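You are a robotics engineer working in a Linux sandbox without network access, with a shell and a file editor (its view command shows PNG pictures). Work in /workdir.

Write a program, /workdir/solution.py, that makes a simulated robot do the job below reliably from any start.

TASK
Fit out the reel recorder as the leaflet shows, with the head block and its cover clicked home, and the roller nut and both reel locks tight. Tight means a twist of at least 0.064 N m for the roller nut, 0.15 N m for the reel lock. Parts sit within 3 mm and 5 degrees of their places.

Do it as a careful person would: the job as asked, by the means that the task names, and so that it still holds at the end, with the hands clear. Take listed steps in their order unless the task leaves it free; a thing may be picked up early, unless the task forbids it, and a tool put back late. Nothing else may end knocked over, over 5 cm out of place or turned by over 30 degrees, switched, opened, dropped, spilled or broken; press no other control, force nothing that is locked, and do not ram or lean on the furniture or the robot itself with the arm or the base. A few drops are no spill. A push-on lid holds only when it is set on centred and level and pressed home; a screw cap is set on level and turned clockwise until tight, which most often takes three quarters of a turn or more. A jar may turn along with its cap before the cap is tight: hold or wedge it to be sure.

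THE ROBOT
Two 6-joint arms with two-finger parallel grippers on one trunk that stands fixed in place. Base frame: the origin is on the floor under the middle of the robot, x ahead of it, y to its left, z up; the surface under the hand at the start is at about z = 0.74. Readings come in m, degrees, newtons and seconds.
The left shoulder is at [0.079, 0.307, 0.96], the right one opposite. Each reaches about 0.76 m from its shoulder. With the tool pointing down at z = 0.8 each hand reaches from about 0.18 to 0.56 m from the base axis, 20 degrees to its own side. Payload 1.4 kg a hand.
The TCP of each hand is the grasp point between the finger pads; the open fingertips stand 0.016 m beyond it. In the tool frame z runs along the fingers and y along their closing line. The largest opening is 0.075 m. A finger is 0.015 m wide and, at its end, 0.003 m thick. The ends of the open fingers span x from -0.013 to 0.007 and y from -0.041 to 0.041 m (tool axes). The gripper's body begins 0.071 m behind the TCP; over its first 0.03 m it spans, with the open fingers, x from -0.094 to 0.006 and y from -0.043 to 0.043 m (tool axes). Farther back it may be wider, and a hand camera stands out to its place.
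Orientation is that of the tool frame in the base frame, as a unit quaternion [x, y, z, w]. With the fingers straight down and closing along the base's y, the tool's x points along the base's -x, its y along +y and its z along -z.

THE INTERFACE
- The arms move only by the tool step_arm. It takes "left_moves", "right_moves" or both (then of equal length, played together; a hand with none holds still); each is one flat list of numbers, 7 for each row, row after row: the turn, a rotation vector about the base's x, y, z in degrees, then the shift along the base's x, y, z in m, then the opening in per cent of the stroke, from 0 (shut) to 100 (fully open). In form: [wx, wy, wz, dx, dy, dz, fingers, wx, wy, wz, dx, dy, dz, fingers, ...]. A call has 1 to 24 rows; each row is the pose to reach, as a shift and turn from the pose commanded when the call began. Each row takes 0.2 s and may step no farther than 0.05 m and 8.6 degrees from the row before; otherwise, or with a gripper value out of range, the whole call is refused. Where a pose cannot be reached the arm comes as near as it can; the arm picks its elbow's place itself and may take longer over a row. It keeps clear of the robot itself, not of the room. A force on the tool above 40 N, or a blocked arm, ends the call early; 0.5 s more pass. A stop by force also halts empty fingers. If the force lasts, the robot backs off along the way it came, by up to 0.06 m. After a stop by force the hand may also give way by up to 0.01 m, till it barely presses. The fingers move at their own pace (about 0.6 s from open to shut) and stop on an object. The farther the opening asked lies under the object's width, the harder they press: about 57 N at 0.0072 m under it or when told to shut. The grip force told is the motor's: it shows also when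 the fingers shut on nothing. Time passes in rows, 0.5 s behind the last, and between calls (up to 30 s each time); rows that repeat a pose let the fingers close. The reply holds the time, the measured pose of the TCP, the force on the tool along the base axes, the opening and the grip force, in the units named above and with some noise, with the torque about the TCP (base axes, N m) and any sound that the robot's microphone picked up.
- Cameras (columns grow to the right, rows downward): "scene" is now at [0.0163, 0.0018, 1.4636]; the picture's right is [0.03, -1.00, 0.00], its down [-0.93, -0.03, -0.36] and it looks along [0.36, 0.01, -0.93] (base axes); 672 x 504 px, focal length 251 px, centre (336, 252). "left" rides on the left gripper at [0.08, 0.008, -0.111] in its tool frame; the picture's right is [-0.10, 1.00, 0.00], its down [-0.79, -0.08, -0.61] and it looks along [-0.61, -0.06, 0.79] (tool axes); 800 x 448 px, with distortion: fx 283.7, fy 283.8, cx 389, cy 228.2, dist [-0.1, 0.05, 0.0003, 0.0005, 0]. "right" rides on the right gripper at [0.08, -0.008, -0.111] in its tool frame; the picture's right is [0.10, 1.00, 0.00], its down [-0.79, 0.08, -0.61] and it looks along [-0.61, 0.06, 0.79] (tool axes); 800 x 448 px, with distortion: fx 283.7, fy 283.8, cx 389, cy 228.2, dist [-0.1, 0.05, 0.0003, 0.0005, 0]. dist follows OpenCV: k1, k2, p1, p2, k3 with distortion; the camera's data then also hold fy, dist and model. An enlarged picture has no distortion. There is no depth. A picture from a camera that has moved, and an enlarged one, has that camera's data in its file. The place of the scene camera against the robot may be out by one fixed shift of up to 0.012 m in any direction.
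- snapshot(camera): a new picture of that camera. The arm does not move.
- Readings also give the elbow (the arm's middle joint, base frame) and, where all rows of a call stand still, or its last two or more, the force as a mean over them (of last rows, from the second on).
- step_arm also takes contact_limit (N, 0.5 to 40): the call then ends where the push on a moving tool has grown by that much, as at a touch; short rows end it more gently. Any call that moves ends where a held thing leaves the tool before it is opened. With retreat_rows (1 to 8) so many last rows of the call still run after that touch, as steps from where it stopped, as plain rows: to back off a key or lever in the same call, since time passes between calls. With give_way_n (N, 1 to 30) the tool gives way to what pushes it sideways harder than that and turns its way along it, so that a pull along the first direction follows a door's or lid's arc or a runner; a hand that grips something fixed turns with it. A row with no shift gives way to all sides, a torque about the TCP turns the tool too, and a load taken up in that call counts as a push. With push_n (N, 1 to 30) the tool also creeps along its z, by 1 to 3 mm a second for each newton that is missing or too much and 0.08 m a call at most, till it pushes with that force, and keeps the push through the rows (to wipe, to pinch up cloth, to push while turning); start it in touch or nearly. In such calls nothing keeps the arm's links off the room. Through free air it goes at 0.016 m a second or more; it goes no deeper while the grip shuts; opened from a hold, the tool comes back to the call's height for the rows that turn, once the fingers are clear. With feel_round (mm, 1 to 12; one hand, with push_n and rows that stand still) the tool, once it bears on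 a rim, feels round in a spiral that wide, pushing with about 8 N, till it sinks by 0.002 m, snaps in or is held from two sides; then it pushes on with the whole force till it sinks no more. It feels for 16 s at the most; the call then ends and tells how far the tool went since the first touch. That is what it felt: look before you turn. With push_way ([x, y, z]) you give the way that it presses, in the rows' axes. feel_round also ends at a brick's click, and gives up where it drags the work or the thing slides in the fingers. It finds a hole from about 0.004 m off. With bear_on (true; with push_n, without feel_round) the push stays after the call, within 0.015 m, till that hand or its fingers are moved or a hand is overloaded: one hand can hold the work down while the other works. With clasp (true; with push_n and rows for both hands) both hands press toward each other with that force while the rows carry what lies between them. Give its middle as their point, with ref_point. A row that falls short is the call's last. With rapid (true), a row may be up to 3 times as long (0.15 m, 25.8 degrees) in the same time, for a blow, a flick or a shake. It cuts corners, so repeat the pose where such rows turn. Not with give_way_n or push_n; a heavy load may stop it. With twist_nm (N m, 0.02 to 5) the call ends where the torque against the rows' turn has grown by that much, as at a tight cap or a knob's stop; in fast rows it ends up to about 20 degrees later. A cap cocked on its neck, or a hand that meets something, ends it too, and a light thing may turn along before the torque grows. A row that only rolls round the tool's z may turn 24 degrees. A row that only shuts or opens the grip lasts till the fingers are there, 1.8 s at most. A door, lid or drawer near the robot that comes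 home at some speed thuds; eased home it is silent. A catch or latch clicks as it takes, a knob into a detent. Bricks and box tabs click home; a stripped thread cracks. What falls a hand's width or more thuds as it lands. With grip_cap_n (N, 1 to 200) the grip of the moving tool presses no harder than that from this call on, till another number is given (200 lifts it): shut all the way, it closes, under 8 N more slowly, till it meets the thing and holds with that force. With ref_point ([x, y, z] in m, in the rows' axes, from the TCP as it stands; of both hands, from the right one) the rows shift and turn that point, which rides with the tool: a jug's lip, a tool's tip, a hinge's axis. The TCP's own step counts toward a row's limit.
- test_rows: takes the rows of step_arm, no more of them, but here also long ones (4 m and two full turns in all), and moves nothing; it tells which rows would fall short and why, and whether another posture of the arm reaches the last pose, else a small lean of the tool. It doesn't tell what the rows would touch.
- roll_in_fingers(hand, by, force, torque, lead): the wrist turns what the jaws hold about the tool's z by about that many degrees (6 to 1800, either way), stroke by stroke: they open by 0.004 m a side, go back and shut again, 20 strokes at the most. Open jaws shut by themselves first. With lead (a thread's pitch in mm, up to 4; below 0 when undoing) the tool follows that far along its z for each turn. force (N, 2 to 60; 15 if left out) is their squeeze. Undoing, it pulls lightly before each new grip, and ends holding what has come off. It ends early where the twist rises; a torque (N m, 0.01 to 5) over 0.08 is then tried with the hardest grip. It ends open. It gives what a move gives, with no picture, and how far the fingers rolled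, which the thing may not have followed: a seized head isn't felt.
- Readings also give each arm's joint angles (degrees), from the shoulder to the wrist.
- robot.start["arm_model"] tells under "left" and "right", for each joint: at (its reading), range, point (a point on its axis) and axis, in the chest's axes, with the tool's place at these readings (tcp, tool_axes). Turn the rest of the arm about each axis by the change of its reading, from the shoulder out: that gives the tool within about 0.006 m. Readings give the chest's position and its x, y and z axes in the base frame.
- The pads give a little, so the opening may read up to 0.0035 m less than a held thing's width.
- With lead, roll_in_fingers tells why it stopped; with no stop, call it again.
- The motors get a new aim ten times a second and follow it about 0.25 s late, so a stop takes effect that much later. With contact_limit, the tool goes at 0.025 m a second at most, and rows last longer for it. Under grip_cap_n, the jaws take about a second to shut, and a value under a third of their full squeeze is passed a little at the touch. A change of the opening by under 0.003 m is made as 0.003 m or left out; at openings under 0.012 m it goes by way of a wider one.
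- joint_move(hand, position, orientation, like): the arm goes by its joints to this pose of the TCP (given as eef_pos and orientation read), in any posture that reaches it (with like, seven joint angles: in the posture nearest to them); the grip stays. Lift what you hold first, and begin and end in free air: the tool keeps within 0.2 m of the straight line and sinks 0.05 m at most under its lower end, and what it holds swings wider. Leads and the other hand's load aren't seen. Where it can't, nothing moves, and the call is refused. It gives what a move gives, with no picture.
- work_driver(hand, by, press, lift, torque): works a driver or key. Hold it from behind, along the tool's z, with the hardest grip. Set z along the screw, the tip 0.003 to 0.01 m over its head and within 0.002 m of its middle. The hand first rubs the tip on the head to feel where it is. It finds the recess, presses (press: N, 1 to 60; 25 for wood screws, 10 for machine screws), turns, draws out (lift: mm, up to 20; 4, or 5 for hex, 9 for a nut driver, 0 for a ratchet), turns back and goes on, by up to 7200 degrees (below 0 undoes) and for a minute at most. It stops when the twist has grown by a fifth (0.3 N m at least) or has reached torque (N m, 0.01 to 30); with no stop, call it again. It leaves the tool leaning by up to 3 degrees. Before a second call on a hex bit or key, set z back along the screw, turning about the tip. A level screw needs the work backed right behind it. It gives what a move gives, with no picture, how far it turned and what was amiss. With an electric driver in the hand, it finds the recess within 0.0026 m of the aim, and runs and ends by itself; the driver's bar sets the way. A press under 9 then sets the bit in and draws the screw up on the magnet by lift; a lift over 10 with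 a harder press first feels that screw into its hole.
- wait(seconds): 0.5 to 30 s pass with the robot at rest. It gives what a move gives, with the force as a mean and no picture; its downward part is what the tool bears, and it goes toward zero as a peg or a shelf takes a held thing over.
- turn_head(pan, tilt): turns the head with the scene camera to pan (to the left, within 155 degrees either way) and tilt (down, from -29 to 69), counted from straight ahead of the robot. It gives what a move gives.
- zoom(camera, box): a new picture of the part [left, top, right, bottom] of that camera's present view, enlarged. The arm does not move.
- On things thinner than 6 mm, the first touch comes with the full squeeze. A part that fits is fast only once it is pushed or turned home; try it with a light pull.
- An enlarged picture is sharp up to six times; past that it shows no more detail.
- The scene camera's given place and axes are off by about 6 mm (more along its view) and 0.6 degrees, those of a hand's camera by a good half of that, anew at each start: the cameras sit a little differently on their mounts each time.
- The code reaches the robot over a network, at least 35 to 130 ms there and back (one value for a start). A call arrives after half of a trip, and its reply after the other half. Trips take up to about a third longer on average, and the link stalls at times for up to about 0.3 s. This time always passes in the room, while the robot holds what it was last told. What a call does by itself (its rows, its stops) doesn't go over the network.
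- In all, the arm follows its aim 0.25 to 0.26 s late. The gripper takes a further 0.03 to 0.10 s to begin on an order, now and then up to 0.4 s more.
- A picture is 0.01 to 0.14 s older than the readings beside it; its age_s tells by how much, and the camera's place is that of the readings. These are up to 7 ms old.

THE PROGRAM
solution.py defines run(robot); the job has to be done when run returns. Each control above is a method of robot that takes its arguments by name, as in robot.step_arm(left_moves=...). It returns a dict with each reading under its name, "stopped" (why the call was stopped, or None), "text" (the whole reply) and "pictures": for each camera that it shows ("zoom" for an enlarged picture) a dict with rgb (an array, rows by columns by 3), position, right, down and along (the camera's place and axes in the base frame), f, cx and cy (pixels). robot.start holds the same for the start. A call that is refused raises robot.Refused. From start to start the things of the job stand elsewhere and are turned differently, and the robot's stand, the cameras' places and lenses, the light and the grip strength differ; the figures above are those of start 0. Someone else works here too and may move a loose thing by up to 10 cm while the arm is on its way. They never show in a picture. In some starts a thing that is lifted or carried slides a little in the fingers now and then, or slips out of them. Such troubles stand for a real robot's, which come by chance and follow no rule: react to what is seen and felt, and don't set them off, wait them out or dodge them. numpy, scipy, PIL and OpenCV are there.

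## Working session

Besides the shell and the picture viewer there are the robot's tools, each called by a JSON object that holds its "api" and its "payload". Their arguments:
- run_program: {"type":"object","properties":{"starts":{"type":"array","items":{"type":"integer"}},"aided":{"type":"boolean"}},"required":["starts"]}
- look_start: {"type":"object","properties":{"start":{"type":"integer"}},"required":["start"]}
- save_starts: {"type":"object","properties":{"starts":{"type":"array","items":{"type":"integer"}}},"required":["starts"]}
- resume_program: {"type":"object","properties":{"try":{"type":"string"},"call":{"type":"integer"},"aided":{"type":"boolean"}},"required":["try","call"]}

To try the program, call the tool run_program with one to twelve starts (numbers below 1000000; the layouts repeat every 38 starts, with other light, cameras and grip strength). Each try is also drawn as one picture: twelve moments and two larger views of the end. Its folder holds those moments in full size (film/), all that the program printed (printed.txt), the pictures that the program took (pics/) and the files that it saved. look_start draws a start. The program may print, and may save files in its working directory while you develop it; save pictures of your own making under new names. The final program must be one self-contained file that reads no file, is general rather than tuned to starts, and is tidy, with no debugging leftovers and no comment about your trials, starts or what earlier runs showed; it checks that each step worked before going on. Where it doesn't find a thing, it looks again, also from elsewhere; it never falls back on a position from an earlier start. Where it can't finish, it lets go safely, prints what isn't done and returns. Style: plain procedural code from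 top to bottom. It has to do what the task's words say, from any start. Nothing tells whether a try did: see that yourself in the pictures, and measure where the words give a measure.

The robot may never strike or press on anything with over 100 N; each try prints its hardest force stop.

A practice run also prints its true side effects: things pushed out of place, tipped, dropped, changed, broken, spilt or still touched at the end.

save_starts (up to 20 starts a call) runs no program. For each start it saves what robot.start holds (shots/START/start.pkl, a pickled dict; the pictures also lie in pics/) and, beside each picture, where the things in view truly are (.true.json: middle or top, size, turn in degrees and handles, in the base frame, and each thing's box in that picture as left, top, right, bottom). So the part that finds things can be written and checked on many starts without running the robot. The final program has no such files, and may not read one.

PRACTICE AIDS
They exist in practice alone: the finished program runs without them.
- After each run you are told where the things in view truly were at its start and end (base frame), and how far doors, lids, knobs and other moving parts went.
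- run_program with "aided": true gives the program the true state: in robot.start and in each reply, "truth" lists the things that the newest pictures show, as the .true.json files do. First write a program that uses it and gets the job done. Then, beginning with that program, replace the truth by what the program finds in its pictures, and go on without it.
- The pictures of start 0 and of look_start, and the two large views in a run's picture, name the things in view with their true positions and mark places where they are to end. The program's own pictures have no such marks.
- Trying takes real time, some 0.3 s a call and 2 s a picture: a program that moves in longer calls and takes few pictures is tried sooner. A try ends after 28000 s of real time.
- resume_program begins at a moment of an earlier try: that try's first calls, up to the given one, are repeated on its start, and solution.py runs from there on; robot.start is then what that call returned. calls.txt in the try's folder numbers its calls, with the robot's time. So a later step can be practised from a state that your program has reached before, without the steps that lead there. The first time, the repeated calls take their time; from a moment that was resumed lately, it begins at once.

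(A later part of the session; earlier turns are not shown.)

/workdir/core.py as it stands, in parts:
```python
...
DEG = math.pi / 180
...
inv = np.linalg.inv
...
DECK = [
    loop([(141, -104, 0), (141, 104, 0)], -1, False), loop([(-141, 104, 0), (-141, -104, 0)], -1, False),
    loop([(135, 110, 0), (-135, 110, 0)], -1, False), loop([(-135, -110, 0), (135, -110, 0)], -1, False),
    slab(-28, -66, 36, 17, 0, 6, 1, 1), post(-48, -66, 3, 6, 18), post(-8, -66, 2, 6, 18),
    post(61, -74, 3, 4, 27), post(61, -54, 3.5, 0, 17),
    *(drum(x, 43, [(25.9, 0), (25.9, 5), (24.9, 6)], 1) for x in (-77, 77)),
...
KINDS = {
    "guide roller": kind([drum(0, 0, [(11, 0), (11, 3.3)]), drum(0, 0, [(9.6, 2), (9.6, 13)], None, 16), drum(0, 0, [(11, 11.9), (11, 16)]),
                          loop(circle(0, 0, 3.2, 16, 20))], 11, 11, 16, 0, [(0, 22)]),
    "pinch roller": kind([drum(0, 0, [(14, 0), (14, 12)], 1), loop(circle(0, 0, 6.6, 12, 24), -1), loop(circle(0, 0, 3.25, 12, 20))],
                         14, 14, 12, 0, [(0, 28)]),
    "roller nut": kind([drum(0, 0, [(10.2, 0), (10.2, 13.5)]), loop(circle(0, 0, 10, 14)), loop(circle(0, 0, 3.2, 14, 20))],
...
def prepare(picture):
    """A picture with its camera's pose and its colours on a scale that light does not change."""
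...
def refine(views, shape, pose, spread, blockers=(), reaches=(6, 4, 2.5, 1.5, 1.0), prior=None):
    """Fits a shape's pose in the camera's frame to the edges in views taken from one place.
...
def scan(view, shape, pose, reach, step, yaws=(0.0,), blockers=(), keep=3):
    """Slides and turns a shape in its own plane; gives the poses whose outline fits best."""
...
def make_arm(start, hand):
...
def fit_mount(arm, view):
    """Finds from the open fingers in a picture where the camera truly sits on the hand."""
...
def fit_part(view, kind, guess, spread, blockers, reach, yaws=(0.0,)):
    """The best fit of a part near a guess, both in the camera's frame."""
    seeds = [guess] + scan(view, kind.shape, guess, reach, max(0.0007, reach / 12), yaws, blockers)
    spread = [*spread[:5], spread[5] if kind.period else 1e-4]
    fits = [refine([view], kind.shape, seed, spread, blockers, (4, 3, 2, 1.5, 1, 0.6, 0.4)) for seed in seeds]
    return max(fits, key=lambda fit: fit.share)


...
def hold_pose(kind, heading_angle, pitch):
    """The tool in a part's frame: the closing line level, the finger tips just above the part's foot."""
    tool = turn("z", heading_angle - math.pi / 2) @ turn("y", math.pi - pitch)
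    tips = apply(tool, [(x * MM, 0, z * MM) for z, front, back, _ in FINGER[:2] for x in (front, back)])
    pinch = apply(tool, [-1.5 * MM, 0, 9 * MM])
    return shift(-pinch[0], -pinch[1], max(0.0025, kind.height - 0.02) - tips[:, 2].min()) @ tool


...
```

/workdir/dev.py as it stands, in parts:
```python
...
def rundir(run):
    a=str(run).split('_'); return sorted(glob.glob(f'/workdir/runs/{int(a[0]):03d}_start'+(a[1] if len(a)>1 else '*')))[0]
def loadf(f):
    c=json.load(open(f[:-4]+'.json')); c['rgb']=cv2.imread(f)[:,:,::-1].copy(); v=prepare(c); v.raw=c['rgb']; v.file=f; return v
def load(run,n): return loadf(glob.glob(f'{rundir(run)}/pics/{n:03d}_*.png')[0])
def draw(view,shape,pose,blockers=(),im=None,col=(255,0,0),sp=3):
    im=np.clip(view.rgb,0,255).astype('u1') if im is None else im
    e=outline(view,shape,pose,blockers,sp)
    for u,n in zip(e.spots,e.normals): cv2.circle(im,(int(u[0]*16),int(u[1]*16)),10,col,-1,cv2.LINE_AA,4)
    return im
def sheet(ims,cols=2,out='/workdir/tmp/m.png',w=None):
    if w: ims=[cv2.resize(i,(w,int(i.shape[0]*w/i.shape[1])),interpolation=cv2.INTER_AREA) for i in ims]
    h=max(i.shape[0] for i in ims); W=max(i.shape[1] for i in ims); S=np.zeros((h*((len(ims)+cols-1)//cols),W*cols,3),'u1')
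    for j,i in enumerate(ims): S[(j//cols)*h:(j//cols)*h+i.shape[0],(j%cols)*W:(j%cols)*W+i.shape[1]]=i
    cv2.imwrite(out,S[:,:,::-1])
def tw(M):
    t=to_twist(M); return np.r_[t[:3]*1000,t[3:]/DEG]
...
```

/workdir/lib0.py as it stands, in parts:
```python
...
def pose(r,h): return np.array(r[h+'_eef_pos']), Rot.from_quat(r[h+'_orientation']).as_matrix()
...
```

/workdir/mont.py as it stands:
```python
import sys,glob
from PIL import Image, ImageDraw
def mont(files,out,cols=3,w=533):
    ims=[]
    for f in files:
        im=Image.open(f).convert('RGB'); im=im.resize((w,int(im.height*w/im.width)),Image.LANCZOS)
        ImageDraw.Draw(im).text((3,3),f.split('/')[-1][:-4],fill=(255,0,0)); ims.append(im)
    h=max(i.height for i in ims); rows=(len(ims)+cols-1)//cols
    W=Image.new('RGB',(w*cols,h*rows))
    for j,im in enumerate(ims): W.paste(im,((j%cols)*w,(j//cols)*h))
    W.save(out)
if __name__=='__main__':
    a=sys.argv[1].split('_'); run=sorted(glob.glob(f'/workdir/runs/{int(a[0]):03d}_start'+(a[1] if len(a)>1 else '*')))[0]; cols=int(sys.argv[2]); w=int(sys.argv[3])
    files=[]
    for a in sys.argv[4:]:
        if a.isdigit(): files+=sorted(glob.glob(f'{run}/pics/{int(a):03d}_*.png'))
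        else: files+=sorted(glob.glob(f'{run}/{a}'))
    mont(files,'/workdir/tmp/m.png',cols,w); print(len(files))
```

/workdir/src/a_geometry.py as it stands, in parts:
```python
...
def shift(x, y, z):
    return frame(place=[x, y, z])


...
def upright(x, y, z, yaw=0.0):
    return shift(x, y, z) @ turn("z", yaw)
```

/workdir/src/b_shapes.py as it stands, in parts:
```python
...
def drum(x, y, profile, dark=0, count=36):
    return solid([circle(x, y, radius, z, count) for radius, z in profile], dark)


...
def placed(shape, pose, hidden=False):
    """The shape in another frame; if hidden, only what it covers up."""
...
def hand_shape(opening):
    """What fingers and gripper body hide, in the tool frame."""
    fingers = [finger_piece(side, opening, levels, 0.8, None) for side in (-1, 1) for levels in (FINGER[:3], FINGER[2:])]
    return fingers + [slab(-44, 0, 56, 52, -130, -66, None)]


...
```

```bash
cd /workdir && cut -c1-520 runs/008_start16/log.txt | grep -v '^  pic'
```

```text
travel right 0 0 0.005 [-75.    -1.76  90.34  91.41  -0.    -0.  ]
[1 t4 r send17] p [ 114.8 -511.6  987.7] lag [-0.32 -0.71  0.02 -0.16  0.01 -0.66] F [2.5, -5.1, 2.4] op 74.9  
travel left 0 0 0.005 [-43.76  33.12  61.66  85.23   0.     0.  ]
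[2 t8 l send16] p [324.9  42.5 918.6] lag [-0.22  1.6  -1.64 -0.33  0.05 -0.2 ] F [-6.3, 5.9, -2.0] op 74.9  
  deck left 0.95 369 [ 1.61 -1.16 -1.55 -0.23  0.59 -3.05] [0.12 0.08 0.18 0.16 0.12 0.06]
travel left 0 0 0.005 [-37.85  15.5   87.22  77.86  -0.22 -52.62]
[5 t13 l send13] p [288.06  85.9  920.1 ] lag [ 0.16 -2.15  2.17 -1.65  0.1  -1.13] F [4.9, -4.8, 2.2] op 74.9  
  deck left 0.96 399 [-1.31  0.11 -0.66 -0.09 -0.14  0.28] [0.15 0.09 0.19 0.13 0.12 0.05]
travel left 0 0 0.005 [-46.05  22.98  76.18  74.72   7.3   48.44]
[8 t19 l send20] p [328.74  40.73 919.08] lag [-0.36  0.19  0.43 -1.49  0.15  0.69] F [-4.4, 5.8, -0.7] op 74.9  
  deck left 0.99 310 [ 3.42  0.83  0.9   0.46 -0.04 -0.24] [0.19 0.12 0.21 0.15 0.11 0.07]
travel left 0 0 0.005 [-44.34   3.95 101.72  49.78  -0.24   1.13]
[11 t23 l send12] p [305.71  65.16 921.98] lag [ 0.47 -0.64  0.92 -1.2  -0.09 -0.5 ] F [3.9, -6.3, 2.1] op 74.9  
  deck left 0.89 368 [-0.77  4.64  0.02  0.21  0.1   0.6 ] [0.1  0.09 0.19 0.14 0.1  0.06]
calib left [ 0.49 -0.39  0.53 -0.59  0.31 -1.35] [-0.02  0.01  1.46] 0.9538461538461539 [352.16  20.77 810.     0.     0.   -86.06]
===== guide roller left 0.0 1.1231403738400538
travel left 0 0 0.005 [17.07 26.7  99.5  54.24 -0.31  4.9 ]
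[14 t28 l send15] p [339.92 391.48 806.91] lag [ 0.23  1.27 -1.32  0.98  0.56  0.3 ] F [-4.4, -2.7, 1.1] op 39.9  
  lying guide roller 0.92 158 [ 3.72  3.91  2.63  0.36 -0.33 -0.  ] z 0.7426261805124759
[18 t31 l send5] p [336.71 394.66 780.53] lag [ 0.34  1.06  1.29 -1.18 -0.44  0.65] F [0.4, -0.8, 2.9] op 39.9  
  settle 0 [ 0.1 -0.4 -0.4 -0.1 -0.4 -0. ]
  lying guide roller 0.84 297 [ 0.7  -1.32 -1.7   0.61 -0.04  0.  ] z 0.7409270047175487
[21 t33 l send6] p [337.34 393.67 759.86] lag [ 0.46  1.68  0.4  -0.36  0.52  0.77] F [0.8, 0.4, 2.3] op 39.9  
  settle 0 [ 0.6  1.6 -0.4  0.1  0.2 -0. ]
[22 t35 l send5] p [336.83 394.67 758.07] lag [ 0.37  1.18  0.56 -0.25 -0.88  0.68] F [0.8, -0.1, 2.4] op 39.9  
  settle 1 [ 1.1  0.6  1.4 -0.2  0.3 -0. ]
[23 t36 l send5] p [338.02 396.08 760.15] lag [ 0.4  -1.2   0.57 -0.61 -0.27  0.7 ] F [4.6, -0.2, -2.8] op 39.9  
  settle 2 [-0.1 -0.8 -0.7 -0.7  0.5 -0. ]
[24 t38 l send3] p [337.92 396.28 760.25] lag [ 0.36 -1.3   0.57 -0.62 -0.27  0.67] F [2.9, -0.6, 0.5] op 22.1 {'grip_cap_n': 30} left joints allow a turn about the tool's z of: [110.0, -130.0]
[25 t39 l gripped0] p [337.92 396.28 760.25] lag [ 0.36 -1.3   0.57 -0.62 -0.27  0.67] F [2.5, 0.3, -0.6] op 22.1  
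grip force 30.2
[26 t41 l send5] p [339.61 395.39 789.9 ] lag [ 0.37 -1.45 -0.43  0.39  0.65  0.68] F [0.1, -1.7, -3.3] op 22.1  
  held 0.87 262 [-0.02 -1.27  0.59  1.24 -0.   -0.  ] [0.07 0.11 0.13 0.21 0.31 0.01]
travel left 0.17 0 0.01 [-37.81  14.41  99.78  65.03  -0.23   5.08]
[30 t46 l send17] p [275.85 134.32 871.43] lag [-0.15  1.08  0.52 -0.82 -0.13 -0.27] F [1.4, -0.4, 3.1] op 22.1  
  held 0.96 247 [0.01 0.09 0.1  0.22 0.4  0.  ] [0.07 0.11 0.14 0.2  0.32 0.01]
  deck left 0.96 261 [ 0.76 -1.94 -1.63 -0.72  0.22 -0.18] [0.2  0.11 0.38 0.26 0.18 0.06]
  part rel seat [-2.06  2.73 39.14  0.14  0.91  0.32]
[34 t50 l send6] p [282.24 134.92 859.39] lag [-0.36  0.92  0.97 -0.31  0.15  0.54] F [-0.2, 0.7, 2.4] op 22.1  
  settle 0 [-3.1 -1.3  0.8 -0.5  0.6 -0. ]
[35 t51 l send5] p [280.04 133.7  859.1 ] lag [-0.21  1.09  0.84  0.77  0.87  0.44] F [0.5, 0.7, 1.7] op 22.1  
  settle 1 [-0.6  0.   1.1 -0.2 -0.   0.3]
[36 t53 l send5] p [279.25 133.19 858.91] lag [-0.25  1.09  0.79  0.61  0.4  -0.59] F [0.6, -0.2, 2.1] op 22.1  
  settle 2 [ 0.2  0.6  1.3  0.  -0.2 -0.3]
[37 t54 l send5] p [278.83 133.7  858.51] lag [-0.19  1.09  0.67  0.62  0.36  0.54] F [-0.5, -0.1, 2.5] op 22.1  
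  settle 3 [ 0.7  0.1  1.7 -0.  -0.3  0.5]
[38 t56 l send5] p [277.53 133.99 859.3 ] lag [-0.07 -1.21  0.56  0.4   0.33  0.74] F [2.9, -1.1, -2.9] op 22.1  
  settle 4 [ 2.  -0.2  1.  -0.1 -0.4  0.7]
[39 t57 l send5] p [279.06 132.69 860.5 ] lag [-0.05 -0.99  0.72 -0.81 -0.84 -0.26] F [4.4, -2.8, -1.5] op 22.1  
  settle 5 [ 0.3  1.1 -0.3  0.   0.2 -0.3]
[40 t59 l send5] p [279.94 133.31 860.2 ] lag [-0.02 -0.9   0.56 -0.34 -0.48  0.76] F [3.1, -3.2, -1.5] op 22.1  
  settle 6 [-0.7  0.5  0.   0.   0.4  0.6]
  held 0.86 262 [ 0.07 -0.02 -0.   -0.17 -0.7   0.  ] [0.07 0.11 0.14 0.2  0.31 0.01]
  deck left 0.94 264 [ 0.91 -1.42 -0.94 -0.46  0.16 -0.27] [0.2  0.09 0.42 0.28 0.17 0.06]
  part rel seat [ 0.79 -0.37 27.94 -0.26 -0.81 -0.53]
[43 t61 l send5] p [279.54 132.7  856.24] lag [ 0.52  1.29  0.91 -0.64  0.74 -0.74] F [0.1, -0.2, 3.5] op 22.1  
  settle 0 [-0.   0.9 -0.8  0.   0.2  0.4]
[44 t62 l send5] p [280.54 133.61 855.44] lag [ 0.11  0.98  0.89 -0.51 -0.71 -0.84] F [-0.3, -0.7, 3.4] op 22.1  
  settle 1 [-1.1 -0.1  0.  -0.2  0.3 -0.1]
[45 t64 l send5] p [280.16 133.39 855.34] lag [ 0.16  0.97  0.87 -0.51 -0.54 -0.64] F [-0.3, -1.1, 1.8] op 22.1  
  settle 2 [-0.7  0.   0.1 -0.3  0.3 -0.7]
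[46 t66 l send5] p [279.34 134.   854.64] lag [ 0.11  1.06  0.56 -0.34  0.67  0.6 ] F [0.2, -1.3, 2.1] op 22.1  
  settle 3 [ 0.2 -0.5  0.8 -0.1  0.1 -0.1]
  held 0.87 263 [ 0.    0.14  0.14  0.16  0.1  -0.  ] [0.06 0.11 0.13 0.2  0.27 0.01]
  deck left 0.93 259 [ 0.05 -0.69 -1.41 -0.62  0.03  0.  ] [0.23 0.09 0.49 0.29 0.17 0.06]
  part rel seat [ 0.14  0.56 22.84  0.17 -0.2  -0.25]
  settle 0 [ 0.3 -0.5  0.2 -0.3  0.   0.2]
[48 t66 l aligned0] p [279.54 134.53 854.64] lag [-0.01  1.05  0.56 -0.38  0.57  0.39] F [0.2, -1.3, 2.1] op 22.1  left joints allow a turn about the tool's z of: [110.0, -130.0]
  => aligned [ 0.14  0.56 22.84  0.17 -0.2  -0.25]
[49 t83 l send2] p [279.44 132.6  854.06] lag [ 0.08  0.21  1.42 -1.03  0.1   0.09] F [0.9, 0.3, 10.5] op 22.1 {'push_n': 12, 'feel_round': 4, 'push_way': [0, 0, -1]} left joints allow a turn about the tool's z of: [120.0, -130.0] the left tool went since the first touch: [0.0004, 0.0, 0.0]
[49 t83 l felt0] p [279.44 132.6  854.06] lag [ 0.08  0.21  1.42 -1.03  0.1   0.09] F [0.9, 0.3, 10.5] op 22.1  left joints allow a turn about the tool's z of: [120.0, -130.0] the left tool went since the first touch: [0.0004, 0.0, 0.0]
  => felt [-1.56 -0.44 22.23  0.77  0.3  -0.64]
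[50 t84 l rest0] p [279.44 132.6  854.06] lag [ 0.08  0.21  1.42 -1.03  0.1   0.09] F [1.0, -0.1, 10.8] op 22.1  
  => rest [-1.56 -0.44 22.23  0.77  0.3  -0.64]
  held 0.88 264 [ 0.01  0.03  0.04  0.13  0.05 -0.  ] [0.06 0.11 0.14 0.21 0.28 0.01]
[52 t84 l seen0] p [279.46 133.01 854.15] lag [ 0.01  0.22  1.42 -1.09  0.1   0.08] F [1.0, -0.1, 10.8] op 22.1  
  => seen [-1.24 -0.14 22.37  0.96  0.36 -0.59]
[53 t86 l send3] p [280.95 130.62 844.72] lag [ 0.24 -0.75  0.4   1.53  0.15  0.11] F [-0.3, -0.1, 1.5] op 34.3  
[53 t86 l opened0] p [280.95 130.62 844.72] lag [ 0.24 -0.75  0.4   1.53  0.15  0.11] F [-0.3, -0.1, 1.5] op 34.3  left joints allow a turn about the tool's z of: [120.0, -130.0]
  => opened [-1.98 -3.1  12.98  0.33  0.26 -0.79]
[54 t88 l send7] p [283.8  128.71 869.23] lag [ 0.18 -2.44 -1.72  3.12  0.13  0.16] F [-0.4, 1.5, -4.9] op 34.3  
[55 t89 l lifted0] p [283.8  128.81 869.63] lag [ 0.15 -1.22 -0.7   0.39  0.1   0.13] F [0.0, 0.5, -3.6] op 34.3  
  => lifted [-1.67 -6.33 37.93  0.08  0.29 -0.69]
TRUTH guide roller [-77.64 -38.38   8.  ] 204.0 180 [0.81, 0.826] {}
TRUTH guide roller [201.34 190.18 -62.  ] 243.0 0 [0.74, 0.756] {}
===== head block left 0.0 1.6554369865588527
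travel left 0 0 -0.0 [ 10.09  68.9   23.16  88.48  -0.24 -29.87]
[59 t93 l send16] p [534.78 363.58 807.62] lag [ 0.47  2.19 -2.28  1.25 -0.32  0.1 ] F [-11.2, -1.4, -0.1] op 44.2  
  lying head block 0.98 329 [ 0.15  3.3   0.68  0.77  0.05 -0.58] z 0.7406846734536362
[63 t96 l send5] p [533.2  365.66 780.14] lag [ 0.38  1.49  0.8  -0.73  0.28  0.19] F [-0.8, 0.4, 2.8] op 44.2  
  settle 0 [ 0.9  1.6  0.5  0.4 -0.2  0.5]
[64 t98 l send5] p [533.41 367.86 779.52] lag [ 0.32  1.29  1.32 -1.07 -0.29 -0.49] F [-2.1, -0.5, 2.3] op 44.2  
  settle 1 [ 0.7 -0.6  1.2 -0.5 -0.4 -0. ]
  lying head block 0.95 501 [ 0.77 -0.02 -0.1   0.3   0.1   0.05] z 0.7405888566028439
[67 t100 l send6] p [534.53 366.58 757.47] lag [ 0.4   1.25  1.08 -0.68  0.53  0.53] F [-3.2, -1.0, 2.6] op 44.2  
  settle 0 [ 0.2  1.2  1.6  0.2 -0.1  0.2]
[68 t102 l send5] p [539.84 368.32 761.91] lag [ 0.38  1.42  0.24  0.66 -0.85  0.47] F [-7.4, -1.5, 1.0] op 44.2  
  settle 1 [-5.1 -0.5 -2.8 -0.2  0.8  0.3]
[69 t103 l send5] p [533.62 367.87 757.55] lag [ 0.35  1.54  0.24  0.97 -0.49  0.45] F [6.9, 0.1, 2.9] op 43.9  
  settle 2 [ 1.1 -0.1  1.5 -0.1 -0.4  0.3]
[70 t105 l send5] p [535.44 367.89 758.86] lag [ 0.41  1.32 -0.34  0.61 -0.35 -0.39] F [-11.4, -2.7, 0.9] op 44.2  
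  settle 3 [-0.7 -0.1  0.2 -0.3 -0.2 -0.1]
[71 t107 l send3] p [535.94 367.99 758.77] lag [ 0.37  1.36 -0.93  0.79 -0.44 -0.53] F [-6.5, -1.7, 2.4] op 25.4 {'grip_cap_n': 30} left joints allow a turn about the tool's z of: [150.0, -90.0]
[72 t108 l gripped0] p [535.94 367.99 758.77] lag [ 0.37  1.36 -0.93  0.79 -0.44 -0.53] F [-6.1, -0.5, 3.2] op 25.4  
grip force 29.9
[73 t110 l send5] p [532.39 367.25 785.12] lag [ 0.36 -1.16 -2.57  1.71  0.75  0.39] F [-1.4, -1.3, -4.1] op 25.4  
  held 0.9 457 [ 0.39  0.78  0.4   0.4   1.17 -0.15] [0.09 0.07 0.11 0.21 0.1  0.05]
travel left 0.17 0 0.01 [-52.8   26.76  84.33  68.7    0.74  34.96]
[77 t116 l send21] p [326.81  58.85 907.01] lag [ 1.02 -1.98 -0.1  -0.69  0.74  2.81] F [5.6, -7.2, 0.5] op 25.4  
[78 t118 l send7] p [273.17  41.26 859.47] lag [ 1.51  0.31  0.51 -0.62  1.07  2.11] F [0.7, -0.3, 1.9] op 25.4  
  held 0.84 457 [ 0.09  0.   -1.42 -0.23 -1.84 -0.15] [0.09 0.07 0.12 0.23 0.11 0.05]
  deck left 0.9 301 [ 2.13 -0.26  1.12 -0.09  0.03 -0.22] [0.14 0.09 0.13 0.1  0.08 0.07]
  part rel seat [ -0.02 -10.19  23.19  -0.62  -0.58  -0.23]
[82 t121 l send6] p [285.7   44.71 856.83] lag [-0.01  1.46 -1.05  0.71 -0.09  0.56] F [-6.2, 5.6, -0.9] op 25.4  
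  settle 0 [-2.6 -2.6 -0.4 -0.3  0.5 -0.3]
[83 t122 l send5] p [283.22  42.5  856.67] lag [ 0.34  1.27 -0.74  0.59  0.72  0.73] F [-5.3, 5.7, -0.7] op 25.4  
  settle 1 [ 0.2 -0.2 -0.2  0.4 -0.5  0.2]
  held 0.83 458 [ 0.06  0.   -0.08 -0.   -0.06 -0.04] [0.1  0.07 0.13 0.22 0.12 0.06]
  deck left 0.89 306 [-0.52  0.57  0.88 -0.23  0.07  0.12] [0.14 0.1  0.12 0.1  0.07 0.08]
  part rel seat [ 1.33 -0.21 19.98 -0.37 -0.49 -0.61]
[86 t124 l send5] p [283.21  41.82 851.58] lag [-0.02  1.34  0.86 -0.43 -0.79 -0.87] F [1.0, -0.2, 2.0] op 25.4  
  settle 0 [ 0.8  2.1 -0.1  0.3  0.   0.5]
[87 t126 l send5] p [284.21  42.49 851.26] lag [-0.29  1.17  0.9  -0.44 -0.69 -0.35] F [0.8, 0.1, 2.9] op 25.4  
  settle 1 [-0.4  1.3  0.2 -0.2  0.7 -1.1]
[88 t128 l send5] p [284.29  44.21 851.74] lag [-0.23  1.38  0.62  0.85 -0.32  0.68] F [-0.4, 0.5, 1.0] op 25.4  
  settle 2 [-0.5 -0.6 -0.3 -0.5  0.9 -0.3]
[89 t129 l send5] p [284.39  44.33 851.45] lag [-0.3   1.35  0.61  0.83  0.74  0.34] F [0.5, -0.3, 2.3] op 25.4  
  settle 3 [-0.6 -0.6  0.  -0.4  0.6  0.3]
[90 t131 l send5] p [284.39  44.33 851.45] lag [-0.31  1.25  0.75  0.67  0.9   0.59] F [1.1, -2.1, 3.1] op 25.4  
  settle 4 [-0.5 -0.7  0.  -0.5  0.6  0.3]
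[91 t132 l send5] p [284.19  44.23 851.45] lag [-0.26  1.37  0.58  0.84  1.18  0.56] F [0.5, -1.8, 3.5] op 25.4  
  settle 5 [-0.3 -0.5  0.  -0.4  0.6  0.4]
[92 t134 l send5] p [283.79  43.63 851.25] lag [-0.14  1.32  0.61  0.86  1.38  0.52] F [1.3, -0.1, 2.6] op 25.4  
  settle 6 [ 0.1  0.1  0.2 -0.4  0.6  0.5]
  held 0.83 458 [-0.01 -0.    0.02  0.01 -0.    0.02] [0.09 0.07 0.12 0.22 0.12 0.05]
  deck left 0.9 280 [ 0.57 -1.45  1.45 -0.3  -0.2  -0.19] [0.12 0.12 0.13 0.11 0.09 0.07]
  part rel seat [-0.82  2.43 14.5   0.6   0.68 -0.16]
  settle 0 [-2.4 -1.   0.5 -0.7  0.6  0.2]
[95 t136 l send5] p [283.59  43.62 851.26] lag [-0.2   1.24  0.73  0.72  1.88 -1.01] F [1.8, 0.2, 3.6] op 25.4  
  settle 1 [-1.5 -0.7  0.7 -0.7  0.5 -0. ]
[96 t138 l send5] p [283.39  44.31 851.15] lag [-0.3   1.22  0.72  0.64  2.31 -0.48] F [0.2, 0.6, 1.8] op 25.4  
  settle 2 [-1.3 -1.4  0.8 -0.7  0.5 -0.5]
[97 t139 l send5] p [283.19  43.83 851.06] lag [-0.25  1.27  0.66  0.7   2.8   0.59] F [0.3, -0.4, 2.7] op 25.4  
  settle 3 [-1.  -0.9  0.9 -0.6  0.3  0.2]
[98 t141 l send5] p [283.19  43.93 850.97] lag [-0.35  1.23  0.7   0.61  0.82  0.34] F [0.5, 0.2, 3.4] op 25.4  
  settle 4 [-0.9 -0.9  1.  -0.5  0.1  0.4]
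[99 t142 l send5] p [282.3   43.23 851.27] lag [-0.16  1.27  0.72  0.56  1.04  0.36] F [1.6, -0.8, 3.5] op 25.4  
  settle 5 [-0.  -0.2  0.7 -0.5  0.1  0.5]
[99 t142 l aligned0] p [282.3   43.23 851.27] lag [-0.16  1.27  0.72  0.56  1.04  0.36] F [1.6, -0.8, 3.5] op 25.4  left joints allow a turn about the tool's z of: [80.0, -160.0]
  => aligned [-0.24  0.04 14.28  0.1   0.49 -0.54]
[100 t157 l send2] p [283.47  44.17 837.6 ] lag [-1.28  0.26 -0.89  3.37 -0.98 -0.79] F [-0.8, -0.2, 2.5] op 25.4 {'push_n': 25, 'feel_round': 4, 'push_way': [0, 0, -1]} left joints allow a turn about the tool's z of: [80.0, -160.0] the left tool went since the first touch: [-0.0014, 0.0006, -0.0133] heard: snap stopped in row 2 (left hand): it sank and bears again, or is held from two sides; the commanded pose is now the measured one
[100 t157 l felt0] p [283.47  44.17 837.6 ] lag [0. 0. 0. 0. 0. 0.] F [-0.8, -0.2, 2.5] op 25.4  left joints allow a turn about the tool's z of: [80.0, -160.0] the left tool went since the first touch: [-0.0014, 0.0006, -0.0133] heard: snap stopped in row 2 (left hand): it sank and bears again, or is held from two sides; the commanded pose is now the measured one
  => felt [-0.7   0.81  0.63 -1.49 -0.81 -0.54]
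[101 t158 l rest0] p [283.27  44.27 838.  ] lag [ 0.01  0.08 -0.02 -0.05 -0.    0.01] F [-1.0, 0.5, 0.8] op 25.4  
  => rest [-0.81  0.62  1.03 -1.5  -0.81 -0.54]
  held 0.79 430 [-0.42  0.26  1.21  1.05  2.14  0.03] [0.11 0.05 0.13 0.17 0.11 0.07]
[103 t158 l seen0] p [283.79  44.43 838.07] lag [-0.06 -0.06  0.19 -0.25 -0.   -0.1 ] F [-1.0, 0.5, 0.8] op 25.4  
  => seen [-1.4   1.42  2.3  -0.5   1.42 -0.56]
[104 t160 l send3] p [283.27  44.17 838.  ] lag [ 0.07  0.04  0.02 -0.08  0.11  0.07] F [0.6, -0.7, 0.3] op 37.3  
[104 t160 l opened0] p [283.27  44.17 838.  ] lag [ 0.07  0.04  0.02 -0.08  0.11  0.07] F [0.6, -0.7, 0.3] op 37.3  left joints allow a turn about the tool's z of: [80.0, -160.0]
  => opened [-1.17  0.93  2.22 -0.35  1.4  -0.52]
[105 t162 l send7] p [281.84  45.55 869.23] lag [ 0.09 -1.56 -1.41  0.98  0.04  0.01] F [0.6, 0.1, -4.0] op 37.3  
[106 t163 l lifted0] p [281.84  45.55 869.53] lag [ 0.09 -1.26 -0.81  0.54  0.04  0.01] F [0.1, 0.3, -4.0] op 37.3  
  => lifted [-2.66 -0.66 33.75 -0.66  1.74 -0.61]
TRUTH head block [-28.93 -66.73  16.  ] -1.0 0 [0.816, 0.835] {}
```

View /workdir/runs/008_start16/film.png

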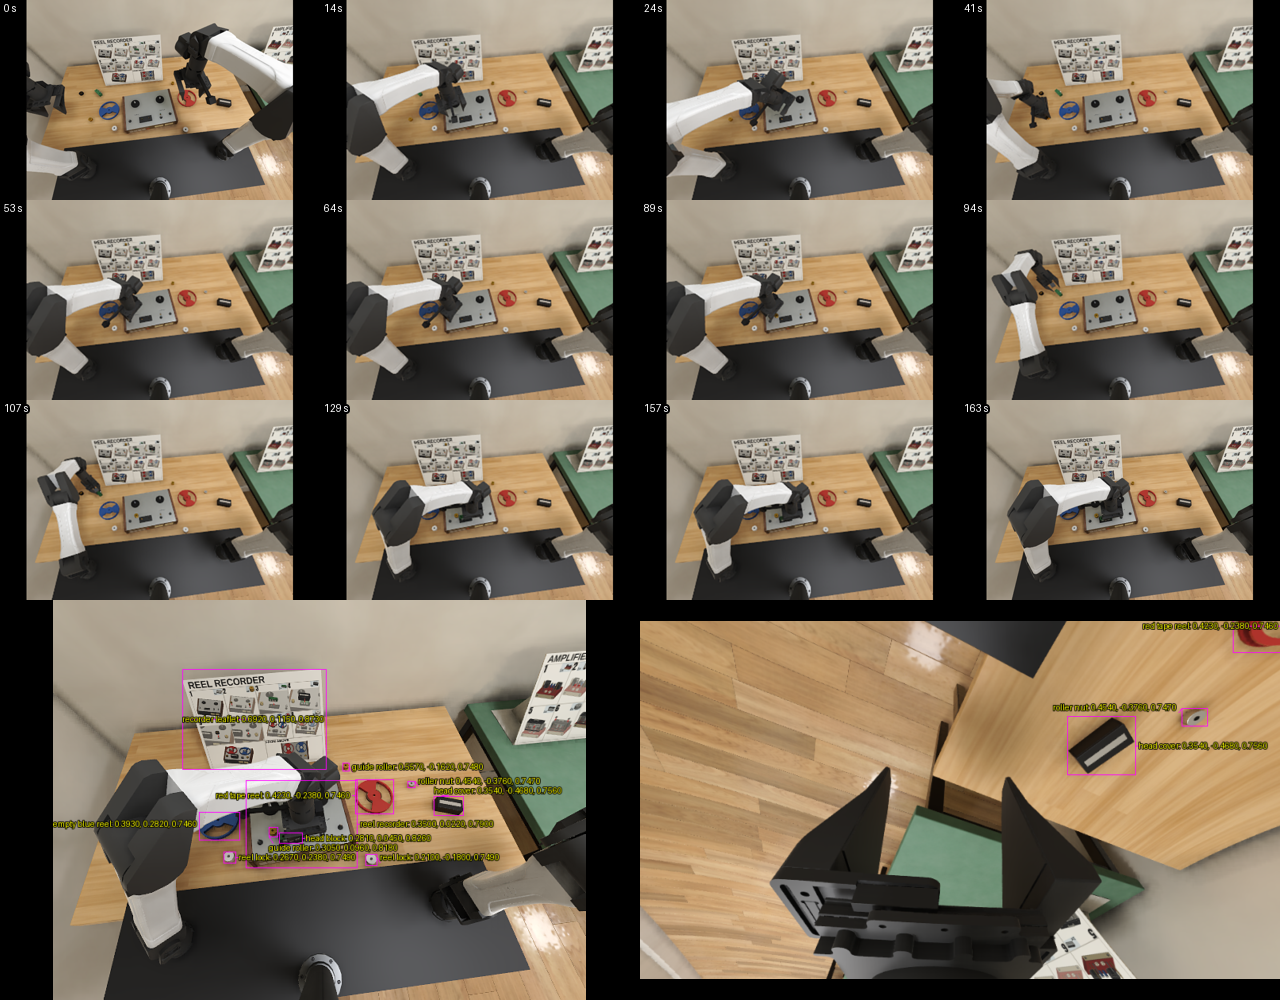

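```bash
cd /workdir && grep -n 'pic ' runs/008_start16/log.txt | awk '{print $5,$6}' | tr '\n' ' '; python3 mont.py 8_16 2 800 47 48 51 52 93 94 102 103; grep -E '=>|felt|TRUTH|rel seat|held' runs/008_start14/log.txt | cut -c1-420
```

```text
4) snapshot 7) snapshot 10) snapshot 13) snapshot 16) snapshot 17) zoom 19) snapshot 20) zoom 28) snapshot 29) zoom 32) snapshot 33) zoom 41) snapshot 42) zoom 47) snapshot 48) zoom 51) snapshot 52) zoom 56) snapshot 57) zoom 58) snapshot 61) snapshot 62) zoom 65) snapshot 66) zoom 75) snapshot 76) zoom 80) snapshot 81) zoom 84) snapshot 85) zoom 93) snapshot 94) zoom 102) snapshot 103) zoom 107) snapshot 108) zoom 109) snapshot 4
  held 0.88 230 [ 0.03  0.91 -2.45  0.03 -0.05 -0.  ] [0.08 0.12 0.16 0.22 0.35 0.01]
  held 0.93 231 [ 0.03  0.11 -1.03 -1.3  -0.14  0.  ] [0.07 0.12 0.17 0.22 0.31 0.01]
  part rel seat [ 6.63  1.14 38.1  -2.18 -0.73  0.82]
  held 0.93 230 [ 0.02 -0.09 -0.19  0.3  -0.34 -0.  ] [0.07 0.11 0.17 0.21 0.33 0.01]
  part rel seat [-0.4  -0.8  27.88  0.86 -0.65 -0.25]
  held 0.96 232 [-0.01  0.08  0.12  0.02  0.57 -0.  ] [0.07 0.11 0.17 0.21 0.34 0.01]
  part rel seat [-1.84 -0.7  23.68 -0.12  0.38 -0.34]
  => aligned [ 0.74 -0.64 23.22  0.01 -0.68  0.26]
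[54 t93 l felt0] p [327.38 124.11 855.44] lag [-0.31  1.36 -0.03  0.33 -0.01 -0.01] F [4.9, -1.7, 11.5] op 21.4  left joints allow a turn about the tool's z of: [110.0, -130.0] the left tool went since the first touch: [0.0008, -0.0003, -0.0007]
  => felt [-0.72 -2.01 21.78 -0.6   0.57  1.12]
  => rest [-0.71 -2.04 21.76 -0.7   0.52  1.27]
  held 0.91 230 [-0.08  0.78  0.16  4.43 -0.11 -0.  ] [0.07 0.12 0.16 0.22 0.33 0.01]
  => seen [-0.93 -1.1  22.39  3.71  0.57  1.23]
  => opened [ 0.34 -1.02 23.1   3.72  0.47  1.35]
  => lifted [-1.14  4.65 46.67  3.98  0.44  1.1 ]
TRUTH guide roller [-108.3   -21.64    8.  ] -63.0 180 [0.81, 0.826] {}
TRUTH guide roller [ 213.1  -180.26  -62.  ] 15.0 0 [0.74, 0.756] {}
  held 0.97 458 [-0.09  0.14 -4.14  0.93  0.68  0.42] [0.07 0.15 0.17 0.14 0.27 0.2 ]
  held 0.97 472 [-0.04 -0.13  0.11 -0.23  0.01  0.  ] [0.06 0.1  0.12 0.1  0.21 0.16]
  part rel seat [ 1.41 -2.01 26.97 -0.84  0.49 -0.4 ]
  held 0.96 474 [ 0.01  0.01 -0.03 -0.04 -0.11 -0.08] [0.06 0.11 0.12 0.1  0.21 0.16]
  part rel seat [ 1.03 -0.97 21.14  0.07 -0.13 -0.14]
  held 0.96 472 [ 0.12  0.01 -0.02 -0.01 -0.32 -0.24] [0.05 0.09 0.1  0.1  0.2  0.15]
  part rel seat [-0.28  1.16 16.11  0.22 -0.58 -0.05]
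  => aligned [-0.02  0.55 15.83 -0.08 -0.72 -0.23]
[95 t154 l felt0] p [329.09  34.75 850.67] lag [ 0.14 -0.19  2.17 -1.44 -0.23 -0.09] F [2.4, -0.5, 10.3] op 59.5  left joints allow a turn about the tool's z of: [170.0, -70.0] the left tool went since the first touch: [0.0003, 0.0, 0.0]
  => felt [ 2.24 -0.41 12.68 -1.24 -0.82 -0.88]
  => rest [ 2.24 -0.41 12.68 -1.24 -0.82 -0.88]
  held 0.97 471 [-0.02 -0.03  0.07 -0.02  0.12  0.06] [0.04 0.09 0.1  0.1  0.2  0.15]
  => seen [ 1.98 -0.52 13.2  -1.17 -0.72 -0.79]
  => opened [ 3.61  1.35 -2.12 -1.03 -0.83 -1.05]
  => lifted [ 6.51  6.47 15.6  -0.92 -0.84 -0.83]
TRUTH head block [-28.93 -66.73  17.  ] -1.0 0 [0.817, 0.836] {}
```

View /workdir/tmp/m.png

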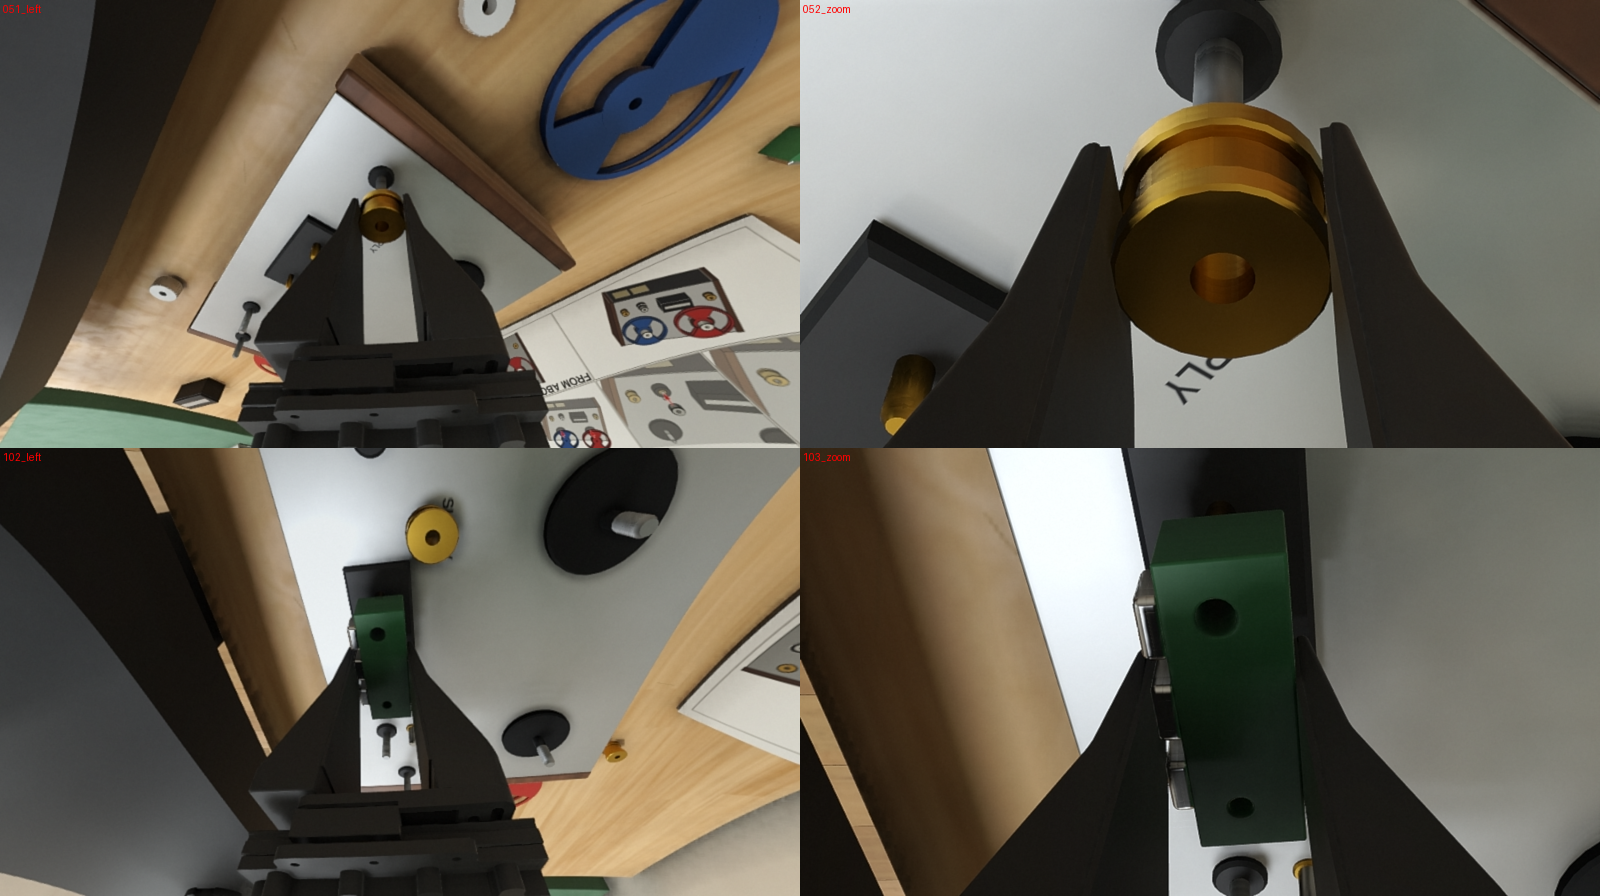

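```bash
cd /workdir && ls runs/008_start16/pics/*.png | xargs -n1 basename | tr '\n' ' '; echo; grep -E 'snapshot|zoom' runs/008_start16/calls.txt | awk '{print $1}' | tr '\n' ' '; cat runs/008_start16/pics/051_left.json; ls runs/008_start16
```

```text
000_left.png 000_right.png 000_scene.png 005_left.png 009_left.png 013_left.png 017_left.png 021_left.png 022_zoom.png 024_left.png 025_zoom.png 035_left.png 036_zoom.png 040_left.png 041_zoom.png 051_left.png 052_zoom.png 058_left.png 059_zoom.png 063_left.png 064_zoom.png 069_left.png 070_zoom.png 071_scene.png 075_left.png 076_zoom.png 079_left.png 080_zoom.png 091_left.png 092_zoom.png 097_left.png 098_zoom.png 102_left.png 103_zoom.png 112_left.png 113_zoom.png 123_left.png 124_zoom.png 128_left.png 129_zoom.png 130_scene.png 
4 7 10 13 16 17 19 20 28 29 32 33 41 42 47 48 51 52 56 57 58 61 62 65 66 75 76 80 81 84 85 93 94 102 103 107 108 109 {"position": [0.2259, 0.1941, 0.9708], "right": [0.7586, 0.6515, 0.0106], "down": [0.5068, -0.6002, 0.6188], "along": [0.4095, -0.4641, -0.7855], "f": 283.7, "cx": 389.0, "cy": 228.2, "fy": 283.8, "dist": [-0.1, 0.05, 0.0003, 0.0005, 0], "model": "radial", "age_s": 0.073}calls.txt
film
film.png
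log.txt
pics
printed.txt
solution.py
```

```bash
cd /workdir && cat >> dev.py <<'E'
def picmap(run):
    d=rundir(run); files=[f for f in sorted(glob.glob(d+'/pics/*.png'),key=lambda f:int(f.split('/')[-1].split('_')[0])) if '/000_' not in f]
    calls=[int(l.split()[0]) for l in open(d+'/calls.txt') if l.split()[-1] in('snapshot','zoom')]
    return dict(zip(calls[::-1],files[::-1]))
def loadc(run,c): return loadf(picmap(run)[c])
E
cat > mc.py <<'E'
import sys; from dev import *; from mont import mont
m=picmap(sys.argv[1]); fs=[]
for a in sys.argv[4:]:
    if '-' in a: lo,hi=map(int,a.split('-')); fs+=[m[c] for c in sorted(m) if lo<=c<=hi]
    else: fs.append(m[int(a)])
mont(fs,'/workdir/tmp/m.png',int(sys.argv[2]),int(sys.argv[3])); print([c for f in fs for c in m if m[c]==f])
E
cat > tmp/t3.py <<'E'
import sys,os; sys.path.insert(0,'/workdir'); os.environ['NOTE_STDOUT']='1'
from dev import *
ims=[]
for run,c,REC in (('8_16',47,upright(.352,.0208,.81,-86*DEG)),('8_16',51,upright(.352,.0208,.81,-86*DEG))):
    v=loadc(run,c); z=loadc(run,c+1); s=pickle.load(open('shots/16/start.pkl','rb')); a=make_arm(s,'left'); fit_mount(a,prepare(s['pictures']['left']))
    bl=placed(hand_shape(0.0221),inv(a.mount)); k=KINDS['guide roller']
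    H=inv(hold_pose(k,math.pi/2,0)); f=fit_part(z,k,inv(a.mount)@H,[.003]*3+[.05]*3,bl,0.003); bl2=bl+placed(k.shape,f.pose,True)
    P=inv(v.pose)@REC
    for views in ([v],[v,z]):
        d=max([refine(views,DECK,p,[.02]*3+[.08]*3,bl2,(10,8,6,4,2.5,1.5,1)) for p in scan(v,DECK,P,0.03,0.003,np.arange(-6,7,3)*DEG,bl2)],key=lambda f:f.share)
        print(d.share,tw(inv(d.pose@shift(-.117,-.062,.004))@f.pose))
    im=draw(z,k.shape,f.pose,bl); im=draw(z,DECK+[drum(-117,-62,[(3,4),(3,22),(2,24)])],d.pose,(),im,(0,255,0)); ims+=[im,draw(v,DECK,d.pose,bl2)]
sheet(ims)
E
python3 tmp/t3.py
```

```text
0.9351145038167938 [-0.48 -0.32 22.73  0.11  0.26 44.76]
0.8236607142857143 [-0.04 -0.04 22.76 -0.42  0.57 44.78]
0.9341085271317829 [-0.38  0.   22.72 -0.74  0.73 44.7 ]
0.8159645232815964 [ 0.    0.25 22.88 -1.16  1.04 44.72]
```

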